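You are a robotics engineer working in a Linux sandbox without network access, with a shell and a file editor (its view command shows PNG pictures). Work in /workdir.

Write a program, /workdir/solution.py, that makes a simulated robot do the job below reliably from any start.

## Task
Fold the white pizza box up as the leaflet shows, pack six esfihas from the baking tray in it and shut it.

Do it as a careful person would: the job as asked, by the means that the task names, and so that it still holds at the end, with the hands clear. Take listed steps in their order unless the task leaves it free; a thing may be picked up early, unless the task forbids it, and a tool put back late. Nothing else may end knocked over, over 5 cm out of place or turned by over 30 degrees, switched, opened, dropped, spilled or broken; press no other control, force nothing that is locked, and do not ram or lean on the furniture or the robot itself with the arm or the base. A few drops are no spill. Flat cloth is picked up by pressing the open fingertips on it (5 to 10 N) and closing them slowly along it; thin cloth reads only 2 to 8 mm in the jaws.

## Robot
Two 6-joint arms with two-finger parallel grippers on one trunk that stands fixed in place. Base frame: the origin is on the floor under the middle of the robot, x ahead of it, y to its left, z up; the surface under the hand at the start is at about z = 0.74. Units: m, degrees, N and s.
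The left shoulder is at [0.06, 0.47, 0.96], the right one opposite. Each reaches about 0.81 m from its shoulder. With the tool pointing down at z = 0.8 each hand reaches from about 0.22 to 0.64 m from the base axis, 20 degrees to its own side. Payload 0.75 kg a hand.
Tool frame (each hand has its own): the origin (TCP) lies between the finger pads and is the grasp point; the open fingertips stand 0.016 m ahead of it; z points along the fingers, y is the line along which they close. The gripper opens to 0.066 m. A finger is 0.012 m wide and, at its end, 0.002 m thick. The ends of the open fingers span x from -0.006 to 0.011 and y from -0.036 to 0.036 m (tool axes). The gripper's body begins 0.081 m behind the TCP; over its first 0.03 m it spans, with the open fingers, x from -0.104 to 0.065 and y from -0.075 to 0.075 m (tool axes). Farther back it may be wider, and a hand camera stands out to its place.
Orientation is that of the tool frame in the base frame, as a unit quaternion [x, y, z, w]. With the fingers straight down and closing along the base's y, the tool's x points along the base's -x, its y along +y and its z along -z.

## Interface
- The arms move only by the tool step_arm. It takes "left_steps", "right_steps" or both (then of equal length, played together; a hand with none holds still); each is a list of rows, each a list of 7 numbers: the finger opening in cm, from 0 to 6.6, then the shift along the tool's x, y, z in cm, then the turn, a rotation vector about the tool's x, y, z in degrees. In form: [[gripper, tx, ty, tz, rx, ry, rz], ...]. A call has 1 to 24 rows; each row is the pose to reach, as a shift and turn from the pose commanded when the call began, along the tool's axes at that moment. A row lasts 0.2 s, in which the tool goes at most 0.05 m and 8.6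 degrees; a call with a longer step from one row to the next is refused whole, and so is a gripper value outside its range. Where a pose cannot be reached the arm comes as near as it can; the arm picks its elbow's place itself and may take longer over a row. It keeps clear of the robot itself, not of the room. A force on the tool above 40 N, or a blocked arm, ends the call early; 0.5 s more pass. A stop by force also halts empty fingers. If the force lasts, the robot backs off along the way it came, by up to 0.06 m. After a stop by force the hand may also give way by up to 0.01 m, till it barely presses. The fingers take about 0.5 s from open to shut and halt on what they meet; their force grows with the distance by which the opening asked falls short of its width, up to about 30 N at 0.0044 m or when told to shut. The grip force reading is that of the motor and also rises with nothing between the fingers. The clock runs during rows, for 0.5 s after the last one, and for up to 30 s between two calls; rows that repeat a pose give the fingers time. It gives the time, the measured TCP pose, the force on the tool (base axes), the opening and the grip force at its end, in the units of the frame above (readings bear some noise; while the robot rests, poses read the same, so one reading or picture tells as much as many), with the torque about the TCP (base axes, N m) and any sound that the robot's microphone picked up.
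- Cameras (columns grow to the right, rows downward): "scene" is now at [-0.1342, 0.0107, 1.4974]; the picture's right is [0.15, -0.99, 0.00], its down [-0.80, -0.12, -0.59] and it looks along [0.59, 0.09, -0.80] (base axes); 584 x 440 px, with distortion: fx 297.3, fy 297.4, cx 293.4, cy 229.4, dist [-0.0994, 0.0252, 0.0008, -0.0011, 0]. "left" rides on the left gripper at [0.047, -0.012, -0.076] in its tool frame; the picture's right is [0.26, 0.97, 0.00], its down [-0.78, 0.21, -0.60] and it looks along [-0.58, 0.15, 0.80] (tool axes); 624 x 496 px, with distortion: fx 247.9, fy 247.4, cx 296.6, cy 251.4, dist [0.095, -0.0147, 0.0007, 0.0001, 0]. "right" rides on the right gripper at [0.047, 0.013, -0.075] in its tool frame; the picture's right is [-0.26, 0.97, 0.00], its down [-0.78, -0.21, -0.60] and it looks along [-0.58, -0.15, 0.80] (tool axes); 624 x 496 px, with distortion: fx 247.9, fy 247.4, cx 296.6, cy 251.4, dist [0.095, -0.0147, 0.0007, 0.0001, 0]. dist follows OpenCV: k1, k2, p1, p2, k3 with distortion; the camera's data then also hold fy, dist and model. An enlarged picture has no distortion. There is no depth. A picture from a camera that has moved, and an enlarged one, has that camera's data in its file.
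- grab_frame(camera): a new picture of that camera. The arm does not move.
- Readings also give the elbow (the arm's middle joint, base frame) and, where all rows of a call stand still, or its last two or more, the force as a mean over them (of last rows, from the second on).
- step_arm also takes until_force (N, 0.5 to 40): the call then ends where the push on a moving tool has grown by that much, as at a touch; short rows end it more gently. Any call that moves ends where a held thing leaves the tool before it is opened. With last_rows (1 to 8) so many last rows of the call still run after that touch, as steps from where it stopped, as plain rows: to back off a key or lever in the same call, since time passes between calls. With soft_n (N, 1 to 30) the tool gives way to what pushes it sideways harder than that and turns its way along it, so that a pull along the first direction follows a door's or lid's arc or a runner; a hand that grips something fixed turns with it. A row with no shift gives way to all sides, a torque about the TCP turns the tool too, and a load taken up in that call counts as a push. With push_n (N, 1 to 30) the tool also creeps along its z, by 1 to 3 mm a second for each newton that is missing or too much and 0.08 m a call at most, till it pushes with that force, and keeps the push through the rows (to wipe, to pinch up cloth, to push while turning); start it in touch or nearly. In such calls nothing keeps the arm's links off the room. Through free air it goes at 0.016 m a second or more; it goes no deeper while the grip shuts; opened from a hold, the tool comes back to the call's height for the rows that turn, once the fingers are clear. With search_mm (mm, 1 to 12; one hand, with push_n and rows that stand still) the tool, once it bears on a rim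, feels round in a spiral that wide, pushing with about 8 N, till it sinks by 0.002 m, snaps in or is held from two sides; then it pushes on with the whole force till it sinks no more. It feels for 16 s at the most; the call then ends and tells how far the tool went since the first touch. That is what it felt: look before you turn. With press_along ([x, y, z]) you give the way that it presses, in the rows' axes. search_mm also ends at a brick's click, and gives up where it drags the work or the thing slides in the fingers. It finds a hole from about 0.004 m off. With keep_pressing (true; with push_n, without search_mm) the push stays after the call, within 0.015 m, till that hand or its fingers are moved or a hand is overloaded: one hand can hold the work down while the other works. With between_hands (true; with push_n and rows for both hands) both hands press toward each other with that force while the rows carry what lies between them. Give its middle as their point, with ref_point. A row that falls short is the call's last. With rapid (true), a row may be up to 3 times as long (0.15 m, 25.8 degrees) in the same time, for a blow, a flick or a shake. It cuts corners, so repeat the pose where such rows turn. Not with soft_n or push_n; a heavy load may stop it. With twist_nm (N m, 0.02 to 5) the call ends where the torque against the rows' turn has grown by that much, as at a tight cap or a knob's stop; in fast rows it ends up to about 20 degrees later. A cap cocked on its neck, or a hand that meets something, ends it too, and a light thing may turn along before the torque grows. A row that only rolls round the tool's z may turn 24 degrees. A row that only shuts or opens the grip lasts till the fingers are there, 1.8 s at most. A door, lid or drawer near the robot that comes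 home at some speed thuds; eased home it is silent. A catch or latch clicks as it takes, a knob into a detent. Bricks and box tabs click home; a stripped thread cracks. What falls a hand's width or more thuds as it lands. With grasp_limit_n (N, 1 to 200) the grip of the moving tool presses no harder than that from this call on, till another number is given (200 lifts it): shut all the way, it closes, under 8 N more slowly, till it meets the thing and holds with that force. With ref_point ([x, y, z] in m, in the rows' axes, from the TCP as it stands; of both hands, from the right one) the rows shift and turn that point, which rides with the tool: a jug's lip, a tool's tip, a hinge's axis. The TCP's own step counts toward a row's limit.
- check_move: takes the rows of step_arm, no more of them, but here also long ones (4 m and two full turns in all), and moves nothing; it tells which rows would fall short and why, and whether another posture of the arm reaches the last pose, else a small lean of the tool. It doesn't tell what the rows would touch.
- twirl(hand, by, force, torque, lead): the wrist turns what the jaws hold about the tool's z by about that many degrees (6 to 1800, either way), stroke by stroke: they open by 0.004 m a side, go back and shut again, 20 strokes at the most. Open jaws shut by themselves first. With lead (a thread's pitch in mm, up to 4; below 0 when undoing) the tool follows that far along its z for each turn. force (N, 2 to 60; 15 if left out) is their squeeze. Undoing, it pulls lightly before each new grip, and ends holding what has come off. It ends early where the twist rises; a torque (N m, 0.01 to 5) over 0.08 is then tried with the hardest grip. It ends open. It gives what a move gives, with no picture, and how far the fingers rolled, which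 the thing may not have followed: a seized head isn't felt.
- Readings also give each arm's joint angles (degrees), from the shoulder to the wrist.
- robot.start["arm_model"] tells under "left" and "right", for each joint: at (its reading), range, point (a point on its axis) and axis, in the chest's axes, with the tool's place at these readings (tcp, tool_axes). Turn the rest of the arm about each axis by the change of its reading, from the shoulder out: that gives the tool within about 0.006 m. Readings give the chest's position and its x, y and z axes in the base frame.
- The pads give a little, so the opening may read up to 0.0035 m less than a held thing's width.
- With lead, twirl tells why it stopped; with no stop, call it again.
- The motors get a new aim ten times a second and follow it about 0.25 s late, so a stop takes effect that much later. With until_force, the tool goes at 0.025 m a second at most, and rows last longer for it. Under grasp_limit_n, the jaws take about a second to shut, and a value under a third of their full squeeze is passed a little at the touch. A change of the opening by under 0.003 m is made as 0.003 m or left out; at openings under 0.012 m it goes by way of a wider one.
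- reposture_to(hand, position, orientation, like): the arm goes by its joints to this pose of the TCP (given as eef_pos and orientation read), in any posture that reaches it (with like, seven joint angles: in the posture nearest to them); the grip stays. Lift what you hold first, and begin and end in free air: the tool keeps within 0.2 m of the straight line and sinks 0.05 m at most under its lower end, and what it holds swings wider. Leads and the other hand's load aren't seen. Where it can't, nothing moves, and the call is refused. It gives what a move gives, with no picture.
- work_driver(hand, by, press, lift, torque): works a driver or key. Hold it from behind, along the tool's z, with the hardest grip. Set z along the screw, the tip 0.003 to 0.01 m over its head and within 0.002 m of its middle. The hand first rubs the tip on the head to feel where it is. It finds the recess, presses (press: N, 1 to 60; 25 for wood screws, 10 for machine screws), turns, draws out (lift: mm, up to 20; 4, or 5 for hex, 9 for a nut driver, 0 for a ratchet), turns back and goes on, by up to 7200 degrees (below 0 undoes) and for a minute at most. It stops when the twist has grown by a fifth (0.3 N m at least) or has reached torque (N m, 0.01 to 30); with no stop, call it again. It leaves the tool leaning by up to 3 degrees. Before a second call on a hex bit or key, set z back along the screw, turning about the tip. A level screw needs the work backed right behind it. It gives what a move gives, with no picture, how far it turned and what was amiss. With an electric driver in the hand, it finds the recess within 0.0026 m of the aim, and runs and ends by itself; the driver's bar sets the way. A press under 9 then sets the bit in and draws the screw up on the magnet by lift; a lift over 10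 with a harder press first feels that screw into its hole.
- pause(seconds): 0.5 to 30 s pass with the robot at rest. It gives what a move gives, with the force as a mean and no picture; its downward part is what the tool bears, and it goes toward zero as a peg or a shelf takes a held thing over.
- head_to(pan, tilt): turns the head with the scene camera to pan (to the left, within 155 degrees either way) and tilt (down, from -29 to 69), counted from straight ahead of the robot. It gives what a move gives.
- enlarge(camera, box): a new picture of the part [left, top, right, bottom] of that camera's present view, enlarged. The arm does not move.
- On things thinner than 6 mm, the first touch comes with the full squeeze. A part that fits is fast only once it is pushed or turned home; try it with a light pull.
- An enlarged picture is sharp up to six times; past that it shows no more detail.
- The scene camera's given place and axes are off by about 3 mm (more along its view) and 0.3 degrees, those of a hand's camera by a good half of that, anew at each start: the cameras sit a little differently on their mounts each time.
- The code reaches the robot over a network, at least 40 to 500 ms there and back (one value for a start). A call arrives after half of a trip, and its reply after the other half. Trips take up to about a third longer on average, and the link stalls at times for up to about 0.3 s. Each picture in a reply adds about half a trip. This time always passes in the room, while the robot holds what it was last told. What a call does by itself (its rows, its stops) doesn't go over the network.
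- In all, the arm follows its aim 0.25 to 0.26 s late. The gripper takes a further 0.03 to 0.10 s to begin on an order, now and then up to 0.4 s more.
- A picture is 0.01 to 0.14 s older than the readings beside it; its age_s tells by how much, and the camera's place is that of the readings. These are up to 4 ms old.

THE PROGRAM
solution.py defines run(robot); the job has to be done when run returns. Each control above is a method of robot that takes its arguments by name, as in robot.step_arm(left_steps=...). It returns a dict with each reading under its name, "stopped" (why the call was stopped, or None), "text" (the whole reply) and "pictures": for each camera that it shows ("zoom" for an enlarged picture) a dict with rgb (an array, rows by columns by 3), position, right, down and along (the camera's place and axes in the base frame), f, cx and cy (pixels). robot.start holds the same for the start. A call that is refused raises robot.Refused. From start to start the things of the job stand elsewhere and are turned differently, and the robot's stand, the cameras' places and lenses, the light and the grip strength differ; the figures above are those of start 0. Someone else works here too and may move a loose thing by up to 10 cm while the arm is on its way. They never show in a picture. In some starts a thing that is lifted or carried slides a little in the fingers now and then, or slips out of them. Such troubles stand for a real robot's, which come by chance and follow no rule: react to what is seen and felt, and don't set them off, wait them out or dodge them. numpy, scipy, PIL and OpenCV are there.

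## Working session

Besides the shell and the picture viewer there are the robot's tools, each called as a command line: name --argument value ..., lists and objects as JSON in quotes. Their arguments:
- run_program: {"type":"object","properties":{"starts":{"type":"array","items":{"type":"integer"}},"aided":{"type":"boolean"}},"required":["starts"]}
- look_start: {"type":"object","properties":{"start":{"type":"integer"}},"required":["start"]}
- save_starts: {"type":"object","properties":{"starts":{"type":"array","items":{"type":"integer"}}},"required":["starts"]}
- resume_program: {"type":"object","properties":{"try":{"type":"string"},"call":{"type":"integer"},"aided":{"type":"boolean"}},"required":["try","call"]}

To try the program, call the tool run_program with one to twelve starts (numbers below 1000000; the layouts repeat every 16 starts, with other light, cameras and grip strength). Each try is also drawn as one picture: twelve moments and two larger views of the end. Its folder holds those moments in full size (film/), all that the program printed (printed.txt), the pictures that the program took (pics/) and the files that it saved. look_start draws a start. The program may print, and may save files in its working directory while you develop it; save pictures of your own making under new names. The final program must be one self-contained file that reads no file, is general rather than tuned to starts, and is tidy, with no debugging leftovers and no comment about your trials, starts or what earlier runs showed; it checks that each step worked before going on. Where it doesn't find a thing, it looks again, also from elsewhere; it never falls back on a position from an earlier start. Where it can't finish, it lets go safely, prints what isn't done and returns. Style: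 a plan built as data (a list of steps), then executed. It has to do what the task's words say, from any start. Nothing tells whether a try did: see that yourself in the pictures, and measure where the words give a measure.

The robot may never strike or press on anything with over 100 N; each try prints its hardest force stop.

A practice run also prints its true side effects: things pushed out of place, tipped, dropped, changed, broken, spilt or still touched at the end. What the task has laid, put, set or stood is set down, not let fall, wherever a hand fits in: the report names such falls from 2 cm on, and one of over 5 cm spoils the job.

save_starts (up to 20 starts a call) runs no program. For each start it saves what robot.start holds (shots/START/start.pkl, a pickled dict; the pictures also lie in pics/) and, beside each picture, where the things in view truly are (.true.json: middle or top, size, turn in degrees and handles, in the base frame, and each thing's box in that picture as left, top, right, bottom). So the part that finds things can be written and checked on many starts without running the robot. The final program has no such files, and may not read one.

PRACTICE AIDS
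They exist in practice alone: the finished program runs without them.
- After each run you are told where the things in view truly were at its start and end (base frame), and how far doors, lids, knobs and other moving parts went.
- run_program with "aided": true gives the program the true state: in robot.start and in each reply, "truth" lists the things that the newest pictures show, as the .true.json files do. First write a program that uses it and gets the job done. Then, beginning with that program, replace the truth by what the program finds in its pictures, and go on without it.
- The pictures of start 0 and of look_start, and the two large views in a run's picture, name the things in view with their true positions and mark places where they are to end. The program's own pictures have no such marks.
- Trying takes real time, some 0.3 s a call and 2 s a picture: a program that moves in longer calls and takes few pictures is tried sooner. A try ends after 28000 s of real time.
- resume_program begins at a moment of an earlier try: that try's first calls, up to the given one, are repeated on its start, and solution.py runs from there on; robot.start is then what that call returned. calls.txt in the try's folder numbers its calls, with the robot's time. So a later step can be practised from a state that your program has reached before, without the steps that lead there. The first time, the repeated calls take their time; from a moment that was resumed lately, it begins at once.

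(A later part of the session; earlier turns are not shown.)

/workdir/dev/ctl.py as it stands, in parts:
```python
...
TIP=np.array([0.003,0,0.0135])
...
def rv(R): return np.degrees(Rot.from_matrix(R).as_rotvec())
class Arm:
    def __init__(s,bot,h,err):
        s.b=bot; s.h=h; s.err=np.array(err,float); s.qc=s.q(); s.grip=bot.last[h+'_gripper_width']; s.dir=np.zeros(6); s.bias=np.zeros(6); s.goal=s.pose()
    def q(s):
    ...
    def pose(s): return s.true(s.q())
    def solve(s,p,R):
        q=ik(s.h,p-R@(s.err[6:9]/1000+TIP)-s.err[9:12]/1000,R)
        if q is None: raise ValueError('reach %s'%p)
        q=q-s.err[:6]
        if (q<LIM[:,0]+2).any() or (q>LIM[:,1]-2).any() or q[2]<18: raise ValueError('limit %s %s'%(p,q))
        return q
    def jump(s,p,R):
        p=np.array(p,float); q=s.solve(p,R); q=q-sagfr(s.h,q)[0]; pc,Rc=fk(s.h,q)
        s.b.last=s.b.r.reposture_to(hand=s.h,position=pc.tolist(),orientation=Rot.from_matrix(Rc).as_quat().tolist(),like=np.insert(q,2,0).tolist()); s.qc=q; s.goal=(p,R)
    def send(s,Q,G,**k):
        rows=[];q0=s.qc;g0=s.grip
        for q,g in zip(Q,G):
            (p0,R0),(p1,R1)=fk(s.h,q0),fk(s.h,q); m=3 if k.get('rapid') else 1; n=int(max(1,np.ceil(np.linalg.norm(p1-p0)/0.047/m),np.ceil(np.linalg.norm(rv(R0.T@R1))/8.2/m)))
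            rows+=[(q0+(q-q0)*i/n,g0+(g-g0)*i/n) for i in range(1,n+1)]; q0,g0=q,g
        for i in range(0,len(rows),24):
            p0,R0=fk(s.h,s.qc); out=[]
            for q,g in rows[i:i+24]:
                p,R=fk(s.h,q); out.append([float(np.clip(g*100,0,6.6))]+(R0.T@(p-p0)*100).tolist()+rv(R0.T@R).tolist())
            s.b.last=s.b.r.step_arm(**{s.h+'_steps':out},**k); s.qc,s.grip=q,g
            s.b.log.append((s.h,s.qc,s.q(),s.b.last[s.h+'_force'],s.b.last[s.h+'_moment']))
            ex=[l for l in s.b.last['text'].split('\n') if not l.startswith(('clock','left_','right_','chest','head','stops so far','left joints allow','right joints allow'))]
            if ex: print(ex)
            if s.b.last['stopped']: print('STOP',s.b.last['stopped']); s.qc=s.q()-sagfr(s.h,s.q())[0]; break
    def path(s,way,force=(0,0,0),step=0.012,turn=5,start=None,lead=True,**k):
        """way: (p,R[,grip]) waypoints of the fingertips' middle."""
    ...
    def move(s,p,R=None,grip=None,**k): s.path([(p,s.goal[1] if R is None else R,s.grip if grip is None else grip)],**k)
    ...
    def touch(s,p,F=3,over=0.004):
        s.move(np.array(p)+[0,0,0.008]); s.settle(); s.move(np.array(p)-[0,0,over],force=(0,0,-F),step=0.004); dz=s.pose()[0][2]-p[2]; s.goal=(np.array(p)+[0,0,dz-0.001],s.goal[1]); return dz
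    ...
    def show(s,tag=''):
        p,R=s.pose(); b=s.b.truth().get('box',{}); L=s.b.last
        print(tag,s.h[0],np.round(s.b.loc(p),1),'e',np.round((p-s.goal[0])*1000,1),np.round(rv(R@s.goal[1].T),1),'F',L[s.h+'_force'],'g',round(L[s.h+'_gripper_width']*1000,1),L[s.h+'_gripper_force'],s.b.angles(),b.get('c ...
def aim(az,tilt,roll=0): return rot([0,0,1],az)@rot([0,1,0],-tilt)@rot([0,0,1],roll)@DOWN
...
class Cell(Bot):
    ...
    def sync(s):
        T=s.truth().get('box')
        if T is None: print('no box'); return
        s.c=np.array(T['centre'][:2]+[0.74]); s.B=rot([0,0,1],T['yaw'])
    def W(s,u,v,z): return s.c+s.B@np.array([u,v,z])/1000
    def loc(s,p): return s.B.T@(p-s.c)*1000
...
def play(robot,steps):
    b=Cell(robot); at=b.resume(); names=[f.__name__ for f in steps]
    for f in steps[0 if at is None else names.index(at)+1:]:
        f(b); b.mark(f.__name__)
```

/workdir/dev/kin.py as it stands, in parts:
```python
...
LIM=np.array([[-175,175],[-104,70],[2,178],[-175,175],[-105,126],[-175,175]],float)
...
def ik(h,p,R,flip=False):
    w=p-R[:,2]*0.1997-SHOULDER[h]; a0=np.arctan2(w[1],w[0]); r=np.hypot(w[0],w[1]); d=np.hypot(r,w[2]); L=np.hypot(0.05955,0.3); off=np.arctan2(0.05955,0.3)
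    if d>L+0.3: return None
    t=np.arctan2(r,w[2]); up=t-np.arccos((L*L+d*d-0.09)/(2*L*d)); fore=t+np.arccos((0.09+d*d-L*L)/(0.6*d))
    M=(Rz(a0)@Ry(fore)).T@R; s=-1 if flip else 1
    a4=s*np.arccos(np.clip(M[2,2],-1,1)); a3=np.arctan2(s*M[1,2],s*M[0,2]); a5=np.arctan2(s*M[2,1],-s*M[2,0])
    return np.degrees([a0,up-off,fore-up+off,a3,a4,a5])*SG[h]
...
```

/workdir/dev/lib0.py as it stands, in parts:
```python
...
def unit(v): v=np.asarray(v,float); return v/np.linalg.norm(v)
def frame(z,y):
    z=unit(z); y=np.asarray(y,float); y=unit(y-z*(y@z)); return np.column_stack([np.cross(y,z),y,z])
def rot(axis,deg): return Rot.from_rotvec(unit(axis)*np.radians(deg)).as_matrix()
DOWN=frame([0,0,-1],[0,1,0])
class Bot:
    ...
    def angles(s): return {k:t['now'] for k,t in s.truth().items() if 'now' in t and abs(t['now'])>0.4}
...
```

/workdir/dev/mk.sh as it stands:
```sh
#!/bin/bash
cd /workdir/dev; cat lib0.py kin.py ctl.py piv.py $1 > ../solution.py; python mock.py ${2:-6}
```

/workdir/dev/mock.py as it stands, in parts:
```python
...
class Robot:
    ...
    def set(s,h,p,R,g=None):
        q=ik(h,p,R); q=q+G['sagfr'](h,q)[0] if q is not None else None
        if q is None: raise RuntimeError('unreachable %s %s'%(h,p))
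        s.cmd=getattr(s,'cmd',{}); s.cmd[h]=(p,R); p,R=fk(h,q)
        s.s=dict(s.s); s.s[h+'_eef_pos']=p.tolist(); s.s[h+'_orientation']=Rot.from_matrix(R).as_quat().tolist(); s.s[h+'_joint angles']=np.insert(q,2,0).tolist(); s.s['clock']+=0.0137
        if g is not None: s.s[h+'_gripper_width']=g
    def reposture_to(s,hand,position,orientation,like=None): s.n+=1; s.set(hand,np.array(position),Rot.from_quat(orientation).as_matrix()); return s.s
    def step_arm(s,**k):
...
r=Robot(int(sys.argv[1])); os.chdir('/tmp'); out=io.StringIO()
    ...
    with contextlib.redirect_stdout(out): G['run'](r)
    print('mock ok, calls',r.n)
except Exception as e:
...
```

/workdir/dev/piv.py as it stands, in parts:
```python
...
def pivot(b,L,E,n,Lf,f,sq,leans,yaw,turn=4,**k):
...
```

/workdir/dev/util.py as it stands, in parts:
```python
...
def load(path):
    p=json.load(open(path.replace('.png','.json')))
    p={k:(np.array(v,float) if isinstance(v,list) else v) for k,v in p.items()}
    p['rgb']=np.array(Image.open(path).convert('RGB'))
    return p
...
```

run_program --starts '[6]' --aided true

```text
start 6: the program ran to its end; ended at 62 s after 36 calls; force stops 1, the hardest at 47 N; side effects: none; picture: runs/025_start6/film.png
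truly, at the start (base frame, m): white pizza box middle [0.413, 0.142, 0.741], turned 1.0 degrees; esfiha middle [0.474, -0.345, 0.753], turned 1.0 degrees; white pizza box inside top [0.412, 0.144, 0.743], turned 1.0 degrees; esfiha middle [0.397, -0.318, 0.753], turned 51.0 degrees; esfiha middle [0.502, -0.268, 0.753], turned -99.0 degrees; esfiha middle [0.452, -0.163, 0.753], turned -149.0 degrees; esfiha middle [0.424, -0.24, 0.753], turned -49.0 degrees; esfiha middle [0.529, -0.19, 0.753], turned 161.0 degrees; white pizza box front wall middle [0.415, 0.014, 0.741], turned to -0.0 degrees (shut 90.0, open 0.0); white pizza box left front ear middle [0.292, 0.01, 0.741], turned to 0.0 degrees (shut 90.0, open 0.0); white pizza box wall top middle [0.416, -0.011, 0.741], turned to 0.0 degrees (shut 90.0, open 0.0); white pizza box inner wall middle [0.416, -0.035, 0.741], turned to 0.0 degrees (shut 90.0, open 0.0); white pizza box left side middle [0.289, 0.14, 0.741], turned to 0.0 degrees (shut 90.0, open 0.0); white pizza box right front ear middle [0.538, 0.014, 0.741], turned to 0.0 degrees (shut 90.0, open 0.0); white pizza box right side middle [0.536, 0.145, 0.741], turned to 0.0 degrees (shut 90.0, open 0.0); baking tray middle [0.463, -0.254, 0.744], turned 161.0 degrees
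truly, at the end (base frame, m): white pizza box middle [0.404, 0.138, 0.742], turned 3.0 degrees; esfiha middle [0.474, -0.345, 0.753], turned 1.0 degrees; white pizza box inside top [0.404, 0.14, 0.743], turned 3.0 degrees; esfiha middle [0.397, -0.318, 0.753], turned 51.0 degrees; esfiha middle [0.502, -0.268, 0.753], turned -99.0 degrees; esfiha middle [0.452, -0.163, 0.753], turned -149.0 degrees; esfiha middle [0.424, -0.24, 0.753], turned -49.0 degrees; esfiha middle [0.529, -0.19, 0.753], turned 161.0 degrees; white pizza box right back ear middle [0.519, 0.272, 0.742], turned to 0.1 degrees (shut 90.0, open 0.0); white pizza box right side middle [0.527, 0.145, 0.742], turned to 0.1 degrees (shut 90.0, open 0.0); white pizza box back wall middle [0.397, 0.266, 0.741], turned to -0.0 degrees (shut 90.0, open 0.0); leaflet middle [0.702, 0.259, 0.873], turned -76.0 degrees; white pizza box right lid wing middle [0.503, 0.398, 0.742], turned to 0.0 degrees (shut 90.0, open 0.0); white pizza box right front ear middle [0.534, 0.015, 0.742], turned to 0.0 degrees (shut 90.0, open 0.0); white pizza box lid middle [0.39, 0.389, 0.741], turned to 0.0 degrees (shut 90.0, open 0.0); white pizza box front wall middle [0.411, 0.01, 0.742], turned to 0.0 degrees (shut 90.0, open 0.0)
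truly, parts that move: white pizza box front wall turns from 90 (shut) to 0 (open) degrees: -0 at the start, -0 to 0.1 on the way, 0 at the end; white pizza box left front ear turns from 90 (shut) to 0 (open) degrees: 0 at the start, 0 to 0 on the way, 0 at the end; white pizza box wall top turns from 90 (shut) to 0 (open) degrees: 0 at the start, 0 to 0 on the way, 0 at the end; white pizza box inner wall turns from 90 (shut) to 0 (open) degrees: 0 at the start, 0 to 0 on the way, 0 at the end; white pizza box left side turns from 90 (shut) to 0 (open) degrees: 0 at the start, 0 to 0 on the way, 0 at the end; white pizza box right front ear turns from 90 (shut) to 0 (open) degrees: 0 at the start, 0 to 0 on the way, 0 at the end; white pizza box right side turns from 90 (shut) to 0 (open) degrees: 0 at the start, 0 to 11.9 on the way, 0.1 at the end; white pizza box right back ear turns from 90 (shut) to 0 (open) degrees: 0 at the start, 0 to 0.1 on the way, 0.1 at the end
press l [110.4  71.5  -0.4] e [-0.1  0.2  0.5] [ 0.2 -0.  -0.2] F [3.2, -1.0, 19.5] g 65.3 0.1 {} [0.412, 0.142, 0.741] 1.0 
shut l [110.3  71.7  -0.3] e [-0.3  0.4  0.6] [ 0.1 -0.4 -0.1] F [3.6, -0.7, 17.1] g 62.4 12.5 {} [0.412, 0.142, 0.741] 1.0 
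lean 0 l [110.1  71.1   0.9] e [-0.2 -0.7  0.5] [-0.   0.3 -0. ] F [8.9, -4.9, 17.8] g 62.4 12.1 {'right side': 3.7} [0.412, 0.142, 0.741] 1.0 
lean 3 l [109.5  71.6   2.8] e [-0.7 -0.1  0.8] [-0.4  0.2 -0. ] F [11.0, -4.2, 18.0] g 62.0 11.2 {'right side': 8.2} [0.411, 0.142, 0.741] 1.0 
lean 6 l [108.3  71.9   4.3] e [-1.8  0.1  0.7] [0.2 0.5 0.2] F [10.5, -5.2, 17.5] g 61.7 12.5 {'right side': 11.9} [0.411, 0.143, 0.741] 1.0 
lean 10 l [105.7  73.2   5.5] e [-4.   1.4 -0.3] [0.4 1.  0.3] F [5.4, -3.3, 19.1] g 53.1 0.0 {} [0.409, 0.144, 0.741] 2.0 
up l [113.5  72.4  55.4] e [-0.1  0.6 -0.4] [-0.1 -0.2 -0.3] F [-8.2, 4.0, 1.6] g 65.7 0.0 {} [0.409, 0.142, 0.741] 2.0 
MARK t1 clock 32.3
press l [108.7  72.7  -0.2] e [-0.2  0.2  0.6] [-0.  -0.3 -0.3] F [5.9, -1.7, 16.8] g 65.7 0.1 {} [0.406, 0.142, 0.741] 2.0 
shut l [108.4  73.2  -0.2] e [-0.5  0.7  0.6] [-0.  -0.6 -0.2] F [6.3, -2.2, 18.3] g 60.4 14.0 {} [0.404, 0.142, 0.741] 2.0 
lean 0 l [99.8 74.5  0.3] e [-8.7  0.9 -0.1] [ 1.   1.7 -0.2] F [11.2, -0.9, 20.5] g 56.4 8.5 {'right side': 1.7} [0.394, 0.143, 0.741] 2.0 
lean 3 l [94.3 74.5  1.5] e [-14.1   0.7  -0.5] [ 1.3  3.  -0.4] F [8.6, -0.7, 23.8] g 56.4 8.5 {'right side': 3.9} [0.388, 0.143, 0.741] 2.0 
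lean 6 l [88.6 75.9  2.6] e [-19.7   1.9  -1. ] [ 1.7  3.7 -0.1] F [4.2, 1.3, 28.5] g 56.4 8.2 {'right side': 6.9} [0.383, 0.143, 0.741] 3.0 
lean 10 l [82.9 75.9  4.2] e [-24.9   1.7  -1.4] [ 2.2  4.1 -0.7] F [-1.3, 3.4, 32.3] g 53.1 1.5 {} [0.38, 0.143, 0.741] 3.0 
lean 15 l [80.6 75.9  6.5] e [-26.4   1.7  -1.6] [ 2.9  4.2 -0.4] F [-5.5, 4.3, 37.4] g 53.1 1.8 {} [0.378, 0.143, 0.741] 3.0 
['stopped in row 4 (left hand): the force on the tool passed its limit at 47 N (the readings are from after the stop); the commanded pose is now the measured one']
STOP stopped in row 4 (left hand): the force on the tool passed its limit at 47 N (the readings are from after the stop); the commanded pose is now the measured one
lean 22 l [78.2 75.3 10.6] e [-27.1   1.1  -0.8] [ 3.1  4.5 -0.2] F [-3.2, 3.6, 0.8] g 52.1 0.1 {} [0.379, 0.143, 0.741] 3.0 
up l [109.4  74.3  58.8] e [ 0.1  1.  -2.5] [0.2 0.3 0. ] F [-7.7, 3.8, 0.1] g 65.7 0.0 {} [0.404, 0.138, 0.742] 3.0 
MARK t2 clock 61.7
```

```bash
cd /workdir/dev
cat > e13.py <<'E'
def piv3(b,E,n,f,sq,leans,yaw,out=7,push=3,turn=4,shut=0.012,dg=0.008):
    """B on the table outside E, A pressed on the card; squeeze and lean; follows the measured opening"""
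    L=b.L; b.sync(); n3=b.B@np.array([n[0],n[1],0.]); ax=np.cross([0,0,1],n3); R0=b.B@rot([0,0,1],yaw)@DOWN; sg=np.sign(R0[:,1]@n3)
    def atB(P,lean,g): R=rot(ax,lean)@R0; return P+sg*R[:,1]*g/2,R,g
    def atA(P,lean,g,gc): R=rot(ax,lean)@R0; return P-sg*R[:,1]*g/2,R,gc
    P=b.W(E[0],E[1],0); p,R,g=atB(P-n3*out/1000,-7,0.066)
    if np.linalg.norm(L.goal[0]-p)>0.12: L.jump(p+[0,0,0.07],R)
    L.move(p+[0,0,0.05],R,0.066); dz=L.touch(p,1); P[2]+=dz-0.001
    L.path([atB(P+n3*push/1000,-7,0.066)],force=(0,0,-2),step=0.004)
    p,R=L.pose(); Pb=p-sg*R[:,1]*0.033; Pb[2]=P[2]
    L.path([atB(Pb,-1.5,0.066)],force=(0,0,-f)); L.show('press')
    p,R=L.pose(); Pa=p+sg*R[:,1]*0.033; Pa[2]=P[2]+0.003
    L.send([L.qc],[0.066-shut],grasp_limit_n=sq); L.show('shut')
    for lean in leans:
        w=b.last[L.h+'_gripper_width']
        L.path([atA(Pa,lean,w-0.001,w-dg)],force=(0,0,-f),turn=turn); L.show('lean %d'%lean)
        if b.last['left_gripper_force']<1.0: break
    L.path([L.goal],force=(0,0,-2)); L.send([L.qc],[0.066],grasp_limit_n=200); L.move(L.goal[0]+[0,0,0.03]); L.move(L.goal[0]+[0,0,0.04],R0); L.show('up')
def t0(b): b.R.jump(np.array([0.3,-0.4,0.95]),DOWN)
def ear1(b): pivot(b,b.L,(125,152.8),(0,-1),0.0498,16,4,(24,42),0)
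def t1(b): piv3(b,(141.5,135),(-1,0),22,11,(3,8,14,20,26,32,38,44),-90,push=1)
def run(robot): play(robot,[t0,ear1,t1])
E
./mk.sh e13.py
```

```text
shut l [110.7 118.1 -24.3] e [-10.5   2.2 -13.8] [ 1.1  1.9 -0.2] F [0.8, -1.2, 0.4] g 54.0 0.1 {} [0.413, 0.142, 0.741]
lean 24 l [ 99.5 116.6 -25.8] e [-11.1   0.9 -28.1] [ 0.6  2.  -0. ] F [0.8, -1.2, 0.4] g 52.0 0.1 {} [0.413, 0.142, 0.7

^^^^^^^^^^^^^^^^^^^^^^^^^^^ "/workdir/solution.py", line 173, in pivot
    L.path([atA(Pa,lean,s-0.001,0.052)],force=(0,0,-f),turn=turn,**k); L.show('lean %d'%lean)
    ~~~~~~^^^^^^^^^^^^^^^^^^^^^^^^^^^^^^^^^^^^^^^^^^^^^^^^^^^^^^^^^^^ "/workdir/solution.py", line 104, in path
    for i in range(1,n+1): D.append(s.solve(p0+(p-p0)*i/n,R0@Rot.from_rotvec(np.radians(r)*i/n).as_matrix())); G.append(g0+(g-g0)*i/n)
                                    ~~~~~~~^^^^^^^^^^^^^^^^^^^^^^^^^^^^^^^^^^^^^^^^^^^^^^^^^^^^^^^^^^^^^^^^^ "/workdir/solution.py", line 80, in solve
    if (q<LIM[:,0]+2).any() or (q>LIM[:,1]-2).any() or q[2]<18: raise ValueError('limit %s %s'%(p,q))
                                                                ^^^^^^^^^^^^^^^^^^^^^^^^^^^^^^^^^^^^^
ValueError: limit [0.52164067 0.25453731 0.74897214] [ 36.96791238  68.48313453  41.14879092 -29.56807917  96.72566306  37.83886061]
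```

run_program --starts '[6]' --aided true

```text
start 6: the program crashed; ended at 23 s after 12 calls; force stops 0; side effects: esfiha box right side is still touched; esfiha box right back ear is still touched; picture: runs/026_start6/film.png
truly, at the start (base frame, m): white pizza box middle [0.413, 0.142, 0.741], turned 1.0 degrees; esfiha middle [0.474, -0.345, 0.753], turned 1.0 degrees; white pizza box inside top [0.412, 0.144, 0.743], turned 1.0 degrees; esfiha middle [0.397, -0.318, 0.753], turned 51.0 degrees; esfiha middle [0.502, -0.268, 0.753], turned -99.0 degrees; esfiha middle [0.452, -0.163, 0.753], turned -149.0 degrees; esfiha middle [0.424, -0.24, 0.753], turned -49.0 degrees; esfiha middle [0.529, -0.19, 0.753], turned 161.0 degrees; white pizza box front wall middle [0.415, 0.014, 0.741], turned to -0.0 degrees (shut 90.0, open 0.0); white pizza box left front ear middle [0.292, 0.01, 0.741], turned to 0.0 degrees (shut 90.0, open 0.0); white pizza box wall top middle [0.416, -0.011, 0.741], turned to 0.0 degrees (shut 90.0, open 0.0); white pizza box inner wall middle [0.416, -0.035, 0.741], turned to 0.0 degrees (shut 90.0, open 0.0); white pizza box left side middle [0.289, 0.14, 0.741], turned to 0.0 degrees (shut 90.0, open 0.0); white pizza box right front ear middle [0.538, 0.014, 0.741], turned to 0.0 degrees (shut 90.0, open 0.0); white pizza box right side middle [0.536, 0.145, 0.741], turned to 0.0 degrees (shut 90.0, open 0.0); baking tray middle [0.463, -0.254, 0.744], turned 161.0 degrees
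truly, at the end (base frame, m): white pizza box middle [0.413, 0.142, 0.742], turned 1.0 degrees; esfiha middle [0.474, -0.345, 0.753], turned 1.0 degrees; white pizza box inside top [0.413, 0.144, 0.743], turned 1.0 degrees; esfiha middle [0.397, -0.318, 0.753], turned 51.0 degrees; esfiha middle [0.502, -0.268, 0.753], turned -99.0 degrees; esfiha middle [0.452, -0.163, 0.753], turned -149.0 degrees; esfiha middle [0.424, -0.24, 0.753], turned -49.0 degrees; esfiha middle [0.529, -0.19, 0.753], turned 161.0 degrees; white pizza box right back ear middle [0.533, 0.269, 0.754], turned to 31.8 degrees (shut 90.0, open 0.0); white pizza box right side middle [0.536, 0.145, 0.741], turned to -0.1 degrees (shut 90.0, open 0.0); white pizza box back wall middle [0.41, 0.271, 0.741], turned to 0.0 degrees (shut 90.0, open 0.0); white pizza box right lid wing middle [0.521, 0.399, 0.741], turned to 0.0 degrees (shut 90.0, open 0.0); leaflet middle [0.702, 0.259, 0.873], turned -76.0 degrees; white pizza box lid middle [0.408, 0.393, 0.742], turned to -0.0 degrees (shut 90.0, open 0.0); white pizza box right front ear middle [0.538, 0.014, 0.742], turned to 0.0 degrees (shut 90.0, open 0.0); white pizza box left back ear middle [0.287, 0.267, 0.742], turned to 0.0 degrees (shut 90.0, open 0.0)
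truly, parts that move: white pizza box front wall turns from 90 (shut) to 0 (open) degrees: -0 at the start, -0 to -0 on the way, -0 at the end; white pizza box left front ear turns from 90 (shut) to 0 (open) degrees: 0 at the start, 0 to 0 on the way, 0 at the end; white pizza box wall top turns from 90 (shut) to 0 (open) degrees: 0 at the start, 0 to 0 on the way, 0 at the end; white pizza box inner wall turns from 90 (shut) to 0 (open) degrees: 0 at the start, 0 to 0 on the way, 0 at the end; white pizza box left side turns from 90 (shut) to 0 (open) degrees: 0 at the start, 0 to 0 on the way, 0 at the end; white pizza box right front ear turns from 90 (shut) to 0 (open) degrees: 0 at the start, 0 to 0 on the way, 0 at the end; white pizza box right side turns from 90 (shut) to 0 (open) degrees: 0 at the start, -0.1 to 0 on the way, -0.1 at the end; white pizza box right back ear turns from 90 (shut) to 0 (open) degrees: 0 at the start, 0 to 31.8 on the way, 31.8 at the end
shut l [124.8 123.7  -0.7] e [ 0.5 -2.9  0.7] [-0.4  0.1  0.5] F [0.6, 0.7, 19.5] g 59.7 4.5 {} [0.413, 0.142, 0.742] 1.0 
lean 24 l [125.6 118.3  12.3] e [ 0.5 -2.3 -0.1] [-0.4 -0.3  0.2] F [-9.4, 4.5, 22.3] g 57.8 4.0 {'right back ear': 31.8} [0.413, 0.142, 0.742] 1.0 
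Traceback (most recent call last):
  File "solution.py", line 200, in run
    def run(robot): play(robot,[t0,ear1,t1])
                    ~~~~^^^^^^^^^^^^^^^^^^^^
  File "solution.py", line 156, in play
    f(b); b.mark(f.__name__)
    ~^^^
  File "solution.py", line 198, in ear1
    def ear1(b): pivot(b,b.L,(125,152.8),(0,-1),0.0498,16,4,(24,42),0)
                 ~~~~~^^^^^^^^^^^^^^^^^^^^^^^^^^^^^^^^^^^^^^^^^^^^^^^^
  File "solution.py", line 173, in pivot
    L.path([atA(Pa,lean,s-0.001,0.052)],force=(0,0,-f),turn=turn,**k); L.show('lean %d'%lean)
    ~~~~~~^^^^^^^^^^^^^^^^^^^^^^^^^^^^^^^^^^^^^^^^^^^^^^^^^^^^^^^^^^^
  File "solution.py", line 104, in path
    for i in range(1,n+1): D.append(s.solve(p0+(p-p0)*i/n,R0@Rot.from_rotvec(np.radians(r)*i/n).as_matrix())); G.append(g0+(g-g0)*i/n)
                                    ~~~~~~~^^^^^^^^^^^^^^^^^^^^^^^^^^^^^^^^^^^^^^^^^^^^^^^^^^^^^^^^^^^^^^^^^
  File "solution.py", line 80, in solve
    if (q<LIM[:,0]+2).any() or (q>LIM[:,1]-2).any() or q[2]<18: raise ValueError('limit %s %s'%(p,q))
                                                                ^^^^^^^^^^^^^^^^^^^^^^^^^^^^^^^^^^^^^
ValueError: limit [0.53605536 0.25896753 0.75933805] [ 35.77685342  70.65039767  34.60144349 -30.47623482  99.82215778  34.49645833]
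```

```bash
cd /workdir/dev; python - <<'E'
s=open('e13.py').read()
s=s.replace("def t0(b): b.R.jump(np.array([0.3,-0.4,0.95]),DOWN)","""def t0(b):
    b.R.jump(np.array([0.3,-0.4,0.95]),DOWN)
    L=b.L; P=b.W(0,60,3); R=b.B@DOWN
    L.jump(P+[0,0,0.08],R); L.move(P+[0,0,0.02],grip=0.066); L.touch(P,2); p=L.goal[0]; L.move(p,force=(0,0,-12)); L.show('press')
    for i in range(1,5): L.move(p+np.array([-0.05,0.14,0])*i/4,force=(0,0,-12),step=0.02); b.sync(); L.show('drag')
    L.move(L.goal[0]+[0,0,0.06]); b.sync(); L.show('dragged')
    if b.last.get('mock'): b.c=b.c+[-.05,.14,0]; b.sync=lambda:0""")
open('e13.py','w').write(s)
E
./mk.sh e13.py
```

```text
mock ok, calls 43
```

run_program --starts '[6]' --aided true

```text
start 6: the program crashed; ended at 79 s after 40 calls; force stops 0; side effects: esfiha box back is still touched; esfiha box right back ear is still touched; picture: runs/027_start6/film.png
truly, at the start (base frame, m): white pizza box middle [0.413, 0.142, 0.741], turned 1.0 degrees; esfiha middle [0.474, -0.345, 0.753], turned 1.0 degrees; white pizza box inside top [0.412, 0.144, 0.743], turned 1.0 degrees; esfiha middle [0.397, -0.318, 0.753], turned 51.0 degrees; esfiha middle [0.502, -0.268, 0.753], turned -99.0 degrees; esfiha middle [0.452, -0.163, 0.753], turned -149.0 degrees; esfiha middle [0.424, -0.24, 0.753], turned -49.0 degrees; esfiha middle [0.529, -0.19, 0.753], turned 161.0 degrees; white pizza box front wall middle [0.415, 0.014, 0.741], turned to -0.0 degrees (shut 90.0, open 0.0); white pizza box left front ear middle [0.292, 0.01, 0.741], turned to 0.0 degrees (shut 90.0, open 0.0); white pizza box wall top middle [0.416, -0.011, 0.741], turned to 0.0 degrees (shut 90.0, open 0.0); white pizza box inner wall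 middle [0.416, -0.035, 0.741], turned to 0.0 degrees (shut 90.0, open 0.0); white pizza box left side middle [0.289, 0.14, 0.741], turned to 0.0 degrees (shut 90.0, open 0.0); white pizza box right front ear middle [0.538, 0.014, 0.741], turned to 0.0 degrees (shut 90.0, open 0.0); white pizza box right side middle [0.536, 0.145, 0.741], turned to 0.0 degrees (shut 90.0, open 0.0); baking tray middle [0.463, -0.254, 0.744], turned 161.0 degrees
truly, at the end (base frame, m): white pizza box middle [0.352, 0.271, 0.754], turned -4.0 degrees; esfiha middle [0.474, -0.345, 0.753], turned 1.0 degrees; white pizza box inside top [0.353, 0.273, 0.756], turned -4.0 degrees; esfiha middle [0.397, -0.318, 0.753], turned 51.0 degrees; esfiha middle [0.502, -0.268, 0.753], turned -99.0 degrees; esfiha middle [0.452, -0.163, 0.753], turned -149.0 degrees; esfiha middle [0.424, -0.24, 0.753], turned -49.0 degrees; esfiha middle [0.529, -0.19, 0.753], turned 161.0 degrees; white pizza box right back ear middle [0.471, 0.387, 0.764], turned to 37.4 degrees (shut 90.0, open 0.0); white pizza box back wall middle [0.362, 0.398, 0.741], turned to 6.9 degrees (shut 90.0, open 0.0); white pizza box right lid wing middle [0.485, 0.515, 0.742], turned to 0.1 degrees (shut 90.0, open 0.0); white pizza box right side middle [0.471, 0.263, 0.767], turned to 37.4 degrees (shut 90.0, open 0.0); white pizza box lid middle [0.372, 0.521, 0.742], turned to 0.3 degrees (shut 90.0, open 0.0); white pizza box left back ear middle [0.24, 0.407, 0.742], turned to 6.4 degrees (shut 90.0, open 0.0); white pizza box left lid wing middle [0.258, 0.532, 0.742], turned to 0.0 degrees (shut 90.0, open 0.0); white pizza box left side middle [0.23, 0.28, 0.754], turned to 0.0 degrees (shut 90.0, open 0.0)
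truly, parts that move: white pizza box front wall turns from 90 (shut) to 0 (open) degrees: -0 at the start, -0 to -0 on the way, -0 at the end; white pizza box left front ear turns from 90 (shut) to 0 (open) degrees: 0 at the start, 0 to 0 on the way, 0 at the end; white pizza box wall top turns from 90 (shut) to 0 (open) degrees: 0 at the start, 0 to 0 on the way, -0 at the end; white pizza box inner wall turns from 90 (shut) to 0 (open) degrees: 0 at the start, 0 to 0 on the way, 0 at the end; white pizza box left side turns from 90 (shut) to 0 (open) degrees: 0 at the start, 0 to 0 on the way, 0 at the end; white pizza box right front ear turns from 90 (shut) to 0 (open) degrees: 0 at the start, 0 to 0 on the way, 0 at the end; white pizza box right side turns from 90 (shut) to 0 (open) degrees: 0 at the start, -0.1 to 37.4 on the way, 37.4 at the end; white pizza box back wall turns from 90 (shut) to 0 (open) degrees: -0 at the start, -0 to 6.9 on the way, 6.9 at the end
l [ 97.8 135.5  10.9] e [-5.5  0.1  0.3] [0.6 1.6 0.1] F [6.8, -0.7, 20.9] g 58.1 9.7 {'right back ear': 34.7, 'back wall': 4.2, 'right side': 25.0, 'left back ear': 3.9} [0.352, 0.27, 0.749] -4.0 4
lean 26 l [ 95.  134.8  13.6] e [-6.3 -0.4  0.6] [1.1 0.8 0.6] F [-6.8, -2.9, 24.7] g 55.4 9.6 {'right back ear': 37.2, 'back wall': 4.6, 'right side': 34.0, 'left back ear': 4.3} [0.352, 0.27, 0.75] -4.0 5
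["left hand out of reach, approached as far as the arm can: row 2 (row 2: the arm can't take that pose from this posture; short by 0.004 m and 0.0 degrees)"]
lean 32 l [ 95.2 135.8  14.7] e [-3.4  0.3 -0.3] [-0.9  5.7  0.5] F [-12.0, 0.3, 32.4] g 54.1 9.4 {'right back ear': 37.3, 'back wall': 6.6, 'right side': 37.2, 'left back ear': 6.2} [0.352, 0.271, 0.754] -4.0 7
["left hand out of reach, approached as far as the arm can: row 1 (row 1: the arm can't take that pose from this posture; short by 0.016 m and 3.0 degrees)"]
lean 38 l [ 94.7 135.2  14.4] e [-1.8 -0.4 -2.4] [-0.6 11.8  0.4] F [-13.6, 0.8, 33.1] g 53.8 10.3 {'right back ear': 37.4, 'back wall': 6.9, 'right side': 37.4, 'left back ear': 6.4} [0.352, 0.271, 0.754] -4.0 7
Traceback (most recent call last):
  File "solution.py", line 206, in run
    def run(robot): play(robot,[t0,ear1,t1])
                    ~~~~^^^^^^^^^^^^^^^^^^^^
  File "solution.py", line 156, in play
    f(b); b.mark(f.__name__)
    ~^^^
  File "solution.py", line 205, in t1
    def t1(b): piv3(b,(141.5,135),(-1,0),22,11,(3,8,14,20,26,32,38,44),-90,push=1)
               ~~~~^^^^^^^^^^^^^^^^^^^^^^^^^^^^^^^^^^^^^^^^^^^^^^^^^^^^^^^^^^^^^^^
  File "solution.py", line 194, in piv3
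    L.path([atA(Pa,lean,w-0.001,w-dg)],force=(0,0,-f),turn=turn); L.show('lean %d'%lean)
    ~~~~~~^^^^^^^^^^^^^^^^^^^^^^^^^^^^^^^^^^^^^^^^^^^^^^^^^^^^^^
  File "solution.py", line 112, in path
    s.send(Q,G,**k)
    ~~~~~~^^^^^^^^^
  File "solution.py", line 94, in send
    s.b.last=s.b.r.step_arm(**{s.h+'_steps':out},**k); s.qc,s.grip=q,g
             ~~~~~~~~~~~~~~^^^^^^^^^^^^^^^^^^^^^^^^^^
Refused: row 2 steps farther than a row can; nothing moved
```

```bash
cd /workdir; head -9 $(ls -d runs/* | tail -1)/printed.txt
```

```text
press l [ 0.5 60.1  2. ] e [0.5 0.1 0.8] [0.1 0.  0. ] F [2.5, -2.3, 18.4] g 65.7 0.1 {} [0.413, 0.142, 0.741] 1.0 
drag l [ 0.4 65.3  2.4] e [-0.8 -4.8  1.1] [-0.4 -0.2 -0.7] F [5.1, -6.4, 6.5] g 65.3 0.1 {} [0.396, 0.167, 0.742] -2.0 
drag l [ 0.9 67.4  2.7] e [-0.2 -4.9  1.4] [-0.3 -0.4 -0.9] F [5.9, -6.4, 7.4] g 65.3 0.0 {} [0.38, 0.2, 0.741] -5.0 
drag l [ 0.8 66.7  2.6] e [ 0.2 -5.6  1.3] [-0.1 -0.3 -0.7] F [3.8, -6.8, 8.8] g 65.3 0.1 {} [0.368, 0.235, 0.741] -5.0 
drag l [-0.6 67.3  2.8] e [ 1.3 -6.9  1.5] [-0.3 -0.5 -0.6] F [4.4, -5.4, 10.0] g 65.0 0.0 {} [0.358, 0.268, 0.741] -5.0 
dragged l [-2.5 74.  60.5] e [-0.   0.9 -0.8] [ 0.2  0.  -0.4] F [-1.0, -0.1, -4.6] g 66.0 0.1 {} [0.358, 0.269, 0.742] -5.0 
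MARK t0 clock 17.7
shut l [124.1 124.4  -0.4] e [ 0.1 -3.2  1.2] [-0.3 -0.2  0.3] F [2.4, -0.6, 22.3] g 59.4 3.1 {} [0.358, 0.269, 0.742] -5.0 
lean 24 l [125.1 119.3  12.8] e [ 0.6 -2.1  0.7] [-0.5 -0.1  0. ] F [-6.9, 3.1, 23.8] g 57.1 3.1 {'right back ear': 31.3} [0.358, 0.269, 0.742] -5.0 
```

```bash
cd /workdir/dev
python - <<'E'
import pickle
s=pickle.load(open('/workdir/shots/6/start.pkl','rb'))
for h in('left','right'):
    m=s['arm_model'][h]
    print(h,[(j['range']) for j in (m['joints'] if 'joints' in m else m.values() if isinstance(m,dict) else m) if isinstance(j,dict) and 'range' in j])
print(s['text'][-600:])
E
cat > map1.py <<'E'
exec(open('lib0.py').read()); exec(open('kin.py').read())
UP=np.array([0,0,1.]); TIP=np.array([.003,0,.0135])
HAND=np.array([[0,.075,-.081],[0,-.075,-.081],[0,.075,-.111],[0,-.075,-.111],[-.104,0,-.09],[.065,0,-.076],[.04,0,-.2],[-.04,0,-.2],[0,.04,-.2],[0,-.04,-.2]])
def ok(h,P,az,leans,gam=0):
    out=rot(UP,az)@[1,0,0]; ax=np.cross(UP,-out); best=None
    for sg in(1,-1):
      for flip in(False,True):
        m=99; prev=None
        for l in leans:
            R=rot(ax,l)@rot(out,gam)@frame([0,0,-1],out*sg); p=P-R@TIP
            q=ik(h,p,R,flip)
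            if q is None: m=-99;break
            if prev is not None: q=prev+(q-prev+180)%360-180
            prev=q; X=p+HAND@R.T
            if ((X[:,0]<.195)&(X[:,2]<.86)).any(): m=min(m,-50)
            m=min(m,(q-LIM[:,0]).min(),(LIM[:,1]-q).min(),abs(q[4])-12,q[2]-25,63-q[1])
        if best is None or m>best[0]: best=(m,sg,flip)
    return best
if __name__=='__main__':
  xs=np.arange(.24,.58,.03); ys=np.arange(.75,-.11,-.05)
  rows={y:'' for y in ys}
  for az,n in((0,'far'),(180,'near'),(-90,'front'),(90,'back')):
    for y in ys:
        rows[y]+=''.join((lambda b:'P' if b[0]==-50 else '.' if b[0]<0 else 'o' if b[0]<6 else '#')(ok('left',np.array([x,y,.75]),az,range(-10,51,10))) for x in xs)+' | '
  print('x .24..57 step .03; far | near | front | back'); [print('%5.2f'%y,r) for y,r in rows.items()]
E
python map1.py
```

```text
left []
right []
01, -0.03, -0.06]
left_gripper_width: 0.066
left_gripper_force: 0.1
left_joint angles: [56.6, 40.9, 0.0, 37.9, 0.0, 102.6, 56.3]
left_elbow: [0.193, 0.2681, 1.1481]
right_eef_pos: [0.3343, -0.251, 1.0623]
right_orientation: [-0.002, 1.0, -0.006, -0.007]
right_force: [0.2, -0.5, 0.0]
right_moment: [0.0, 0.03, 0.07]
right_gripper_width: 0.066
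right_gripper_force: 0.1
right_joint angles: [38.6, -0.9, 0.0, 90.7, 0.0, 91.3, 38.4]
right_elbow: [0.1029, -0.4359, 1.2611]
chest position: [-0.0001, -0.0, 0.9599]
chest axes: [[1.0, 0.0, 0.0], [0.0, 1.0, 0.0], [0.0, 0.0, 1.0]]
head pan, tilt: [-3.6, 44.5]
x .24..57 step .03; far | near | front | back
 0.75 PPPPP####o.. | PP##o....... | P###o....... | P#########o. | 
 0.70 PPPPP#####o. | PP###o...... | P#####o..... | P##########o | 
 0.65 PPPPPooooooo | PP###o...... | P######oo... | P########### | 
 0.60 PPPPP.oo..oo | PPoo##o..... | P########o.. | P########### | 
 0.55 PPPPP....... | PP.oo#o..... | P#########o. | P##########o | 
 0.50 PPPPP....... | PP..o#o..... | P#########oo | P##########o | 
 0.45 PPPPP....... | PP..o#o..... | P##########o | P##########o | 
 0.40 PPPPP....... | PP.oo#o..... | P##########o | P#########o. | 
 0.35 PPPPP.o....o | PPoo##o..... | P########### | P########o.. | 
 0.30 PPPPPooooooo | PP###oo..... | P########### | P#######o... | 
 0.25 PPPPP#####o. | PP###o...... | P##########o | P#####oo.... | 
 0.20 PPPPP#####.. | PP##o....... | P#########o. | P###oo...... | 
 0.15 PPPPP####... | PP#o........ | P########o.. | Poo......... | 
 0.10 PPPPP##o.... | PPo......... | P######o.... | P........... | 
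 0.05 PPPPP#o..... | PP.......... | P####o...... | ............ | 
-0.00 PPPPP....... | PP.......... | P#oo........ | ............ | 
-0.05 PPPP........ | ............ | P.P......... | ............ | 
-0.10 ............ | ............ | ............ | ............ | 
```

```bash
cd /workdir/dev; python - <<'E'
s=open('ctl.py').read()
s=s.replace('''    def solve(s,p,R):
        q=ik(s.h,p-R@(s.err[6:9]/1000+TIP)-s.err[9:12]/1000,R)
        if q is None: raise ValueError('reach %s'%p)
        q=q-s.err[:6]
        if (q<LIM[:,0]+2).any() or (q>LIM[:,1]-2).any() or q[2]<18: raise ValueError('limit %s %s'%(p,q))
        return q
    def jump(s,p,R):
        p=np.array(p,float); q=s.solve(p,R);''','''    def raw(s,p,R,flip):
        q=ik(s.h,p-R@(s.err[6:9]/1000+TIP)-s.err[9:12]/1000,R,flip)
        return None if q is None else q-s.err[:6]
    def solve(s,p,R):
        q=s.raw(p,R,s.flip)
        if q is None: raise ValueError('reach %s'%p)
        if (q<LIM[:,0]+1).any() or (q>LIM[:,1]-1).any() or q[2]<18: raise ValueError('limit %s %s'%(p,q))
        return q
    def margin(s,poses,flip):
        m=99; prev=None
        for p,R in poses:
            q=s.raw(p,R,flip)
            if q is None: return -99
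            if prev is not None: q=prev+(q-prev+180)%360-180
            prev=q; X=p+(HAND-TIP)@R.T
            if ((X[:,0]<.195)&(X[:,2]<.86)).any(): m=min(m,-50)
            m=min(m,(q-LIM[:,0]).min(),(LIM[:,1]-q).min(),abs(q[4])-12,q[2]-25,63-q[1])
        return m
    def choose(s,make,opts=(1,-1)):
        best=max((min(s.margin(make(o),f),15)-3*f,-i,f) for i,o in enumerate(opts) for f in(False,True)); print('choose',best); s.want=best[2]; return opts[-best[1]]
    def go(s,p,R,g=None):
        """free move to a pose above the work"""
        p0,R0=s.goal; r=rv(R0.T@R); way=[(p0+(p-p0)*t,R0@Rot.from_rotvec(np.radians(r)*t).as_matrix()) for t in np.linspace(0,1,9)]
        if s.want==s.flip and np.linalg.norm(r)<60 and s.margin(way,s.flip)>-5: s.path([(p,R,s.grip if g is None else g)],step=0.04,turn=8)
        else: s.jump(p,R,s.want)
    def jump(s,p,R,flip=False):
        s.flip=s.want=flip; p=np.array(p,float); q=s.solve(p,R);''')
s=s.replace("s.b=bot; s.h=h;","s.b=bot; s.h=h; s.flip=s.want=False;")
s=s.replace("KP=np","HAND=np.array([[0,.075,-.081],[0,-.075,-.081],[0,.075,-.111],[0,-.075,-.111],[-.104,0,-.09],[.065,0,-.076],[.04,0,-.2],[-.04,0,-.2],[0,.04,-.2],[0,-.04,-.2]])\nKP=np",1)
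s=s.replace("if ex: print(ex)","if ex: print(str(ex)[:150])")
s=s.replace("""        print(tag,s.h[0],np.round(s.b.loc(p),1),'e',np.round((p-s.goal[0])*1000,1),np.round(rv(R@s.goal[1].T),1),'F',L[s.h+'_force'],'g',round(L[s.h+'_gripper_width']*1000,1),L[s.h+'_gripper_force'],s.b.angles(),b.get('centre'),b.get('yaw'),b.get('tilt') or '')""",
"""        f=lambda v,n=0:' '.join('%.*f'%(n,x) for x in v); ab=lambda k:''.join(w[0] for w in k.split())
        print(tag,s.h[0],'@',f(s.b.loc(p)),'e',f((p-s.goal[0])*1000),'/',f(rv(R@s.goal[1].T)),'F',f(L[s.h+'_force']),'M',f(L[s.h+'_moment'],2),'g %.1f %.1fN'%(L[s.h+'_gripper_width']*1000,L[s.h+'_gripper_force']),' '.join('%s=%.0f'%(ab(k),v) for k,v in s.b.angles().items() if abs(v)>1.5),'box',f(np.array(b.get('centre',[0]))*1000),b.get('yaw'),b.get('tilt') or '',L.get('sound') or '')""")
open('ctl.py','w').write(s)
E
cat > piv.py <<'E'
UP=np.array([0,0,1.])
def swing(p,R,O,axis,deg): Q=rot(axis,deg); return O+Q@(p-O),Q@R
class Fold:
    """Plane across a crease: s outward from the hinge, z up from the table (mm); lean>0 tips the hand inward."""
    def __init__(f,b,u,v,out,sg=1,gam=0):
        f.O=b.W(u,v,0); f.out=b.B@np.array([out[0],out[1],0.]); f.ax=np.cross(UP,-f.out); f.sg=sg; f.gam=gam
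    def R(f,lean): return rot(f.ax,lean)@rot(f.out,f.gam)@frame(-UP,f.out*f.sg)
    def at(f,s,z,lean,g,which=0,gc=None):
        """which: -1 inner tip (A), +1 outer tip (B), 0 middle at (s,z)"""
        R=f.R(lean); return f.O+(f.out*s+UP*z-which*f.sg*R[:,1]*g/2)/1000,R,(g if gc is None else gc)/1000
    def tip(f,L,which=0):
        p,R=L.pose(); p=p+which*f.sg*R[:,1]*L.b.last[L.h+'_gripper_width']/2-f.O; return p@f.out*1000,p[2]*1000
    def pick(f,L,s,leans):
        def make(o): f.sg=o; return [f.at(s,10,l,40)[:2] for l in leans]
        f.sg=L.choose(make); return f
def width(L): return L.b.last[L.h+'_gripper_width']*1000
def pry(b,L,f,se,press,sq,leans,out=7,push=3,dg=9,verbose=True,turn=4,flat=-1.5):
    f.pick(L,se-33,range(-10,leans[-1]+6,6))
    L.go(*f.at(se+out,60,-7,66,1)); L.path([f.at(se+out,20,-7,66,1)]); f.O[2]+=L.touch(f.at(se+out,0,-7,66,1)[0],1)-0.001
    L.path([f.at(se-push,0,-7,66,1)],force=(0,0,-2),step=0.004); sb=f.tip(L,1)[0]
    L.path([f.at(sb,0,flat,66,1)],force=(0,0,-press)); sa=f.tip(L,-1)[0]
    L.send([L.qc],[0.066-(dg+3)/1000],grasp_limit_n=sq)
    if verbose: L.show('shut')
    for lean in leans:
        w=width(L); L.path([f.at(sa,3,lean,w-1,-1,w-dg)],force=(0,0,-press),turn=turn)
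        if verbose or lean==leans[-1]: L.show('lean %d'%lean)
        if b.last[L.h+'_gripper_force']<1.0: break
    L.path([L.goal],force=(0,0,-2)); L.send([L.qc],[0.066],grasp_limit_n=200); p,R=L.goal; L.move(p-R[:,2]*0.04); L.move(L.goal[0]+[0,0,0.03],f.R(lean/2)); b.sync(); L.show('up')
def drag(b,x,y,at=(0,60)):
    L=b.L; b.sync(); P=b.W(at[0],at[1],3); R=b.B@DOWN; d=np.array([x,y,0.74])-b.c; L.want=False
    L.go(P+[0,0,0.08],R); L.move(P+[0,0,0.02],grip=0.066); L.touch(P,2); p=L.goal[0]; L.move(p,force=(0,0,-12))
    L.move(p+d+unit(d)*0.01,force=(0,0,-12),step=0.02); L.move(L.goal[0]+[0,0,0.07]); b.sync(); L.show('dragged')
    if b.last.get('mock'): b.c=np.array([x,y,.74]); b.sync=lambda:0
def angle(b,n,d=0): return b.angles().get(n,d) if not b.last.get('mock') else d
E
cat > e14.py <<'E'
def t0(b): b.R.jump(np.array([0.3,-0.4,0.95]),DOWN); drag(b,0.345,0.265)
def ear1(b): pry(b,b.L,Fold(b,122,-103,(0,-1)),54.7,16,4,(20,38),verbose=False)
def lift1(b): pry(b,b.L,Fold(b,101.5,-135,(1,0)),40,20,12,(10,20,30,40),push=1)
def lift2(b):
    a=np.radians(angle(b,'right side',20)); pry(b,b.L,Fold(b,101.5,-40,(1,0)),41.8*np.cos(a)+1.5*np.sin(a),22,16,(10,20,30,40,48),push=0)
def run(robot): play(robot,[t0,ear1,lift1,lift2])
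E
python - <<'E'
s=open('/workdir/dev/mock.py').read()
s=s.replace("q=ik(h,p,R); q=q+","q=ik(h,p,R,s.flip.get(h,False)); q=q+").replace("s.n=0\n","s.n=0; s.flip={}\n",1).replace("s.n+=1; s.set(hand,","s.n+=1; s.flip[hand]=like[5]<0; s.set(hand,")
s=s.replace("        if g is not None: s.s[h+'_gripper_width']=g","        s.s[h+'_gripper_force']=5\n        if g is not None: s.s[h+'_gripper_width']=g")
s=s.replace("print('mock ok, calls',r.n)","print('mock ok, calls',r.n,[l[7:] for l in out.getvalue().split('\\n') if l.startswith('choose')])")
open('/workdir/dev/mock.py','w').write(s)
E
sed -i "s/print('choose',best)/print('choose %.0f %d %d'%best)/" ctl.py; ./mk.sh e14.py
```

```text
mock ok, calls 64 ['10 -1 0', '10 0 0', '9 0 0']
```

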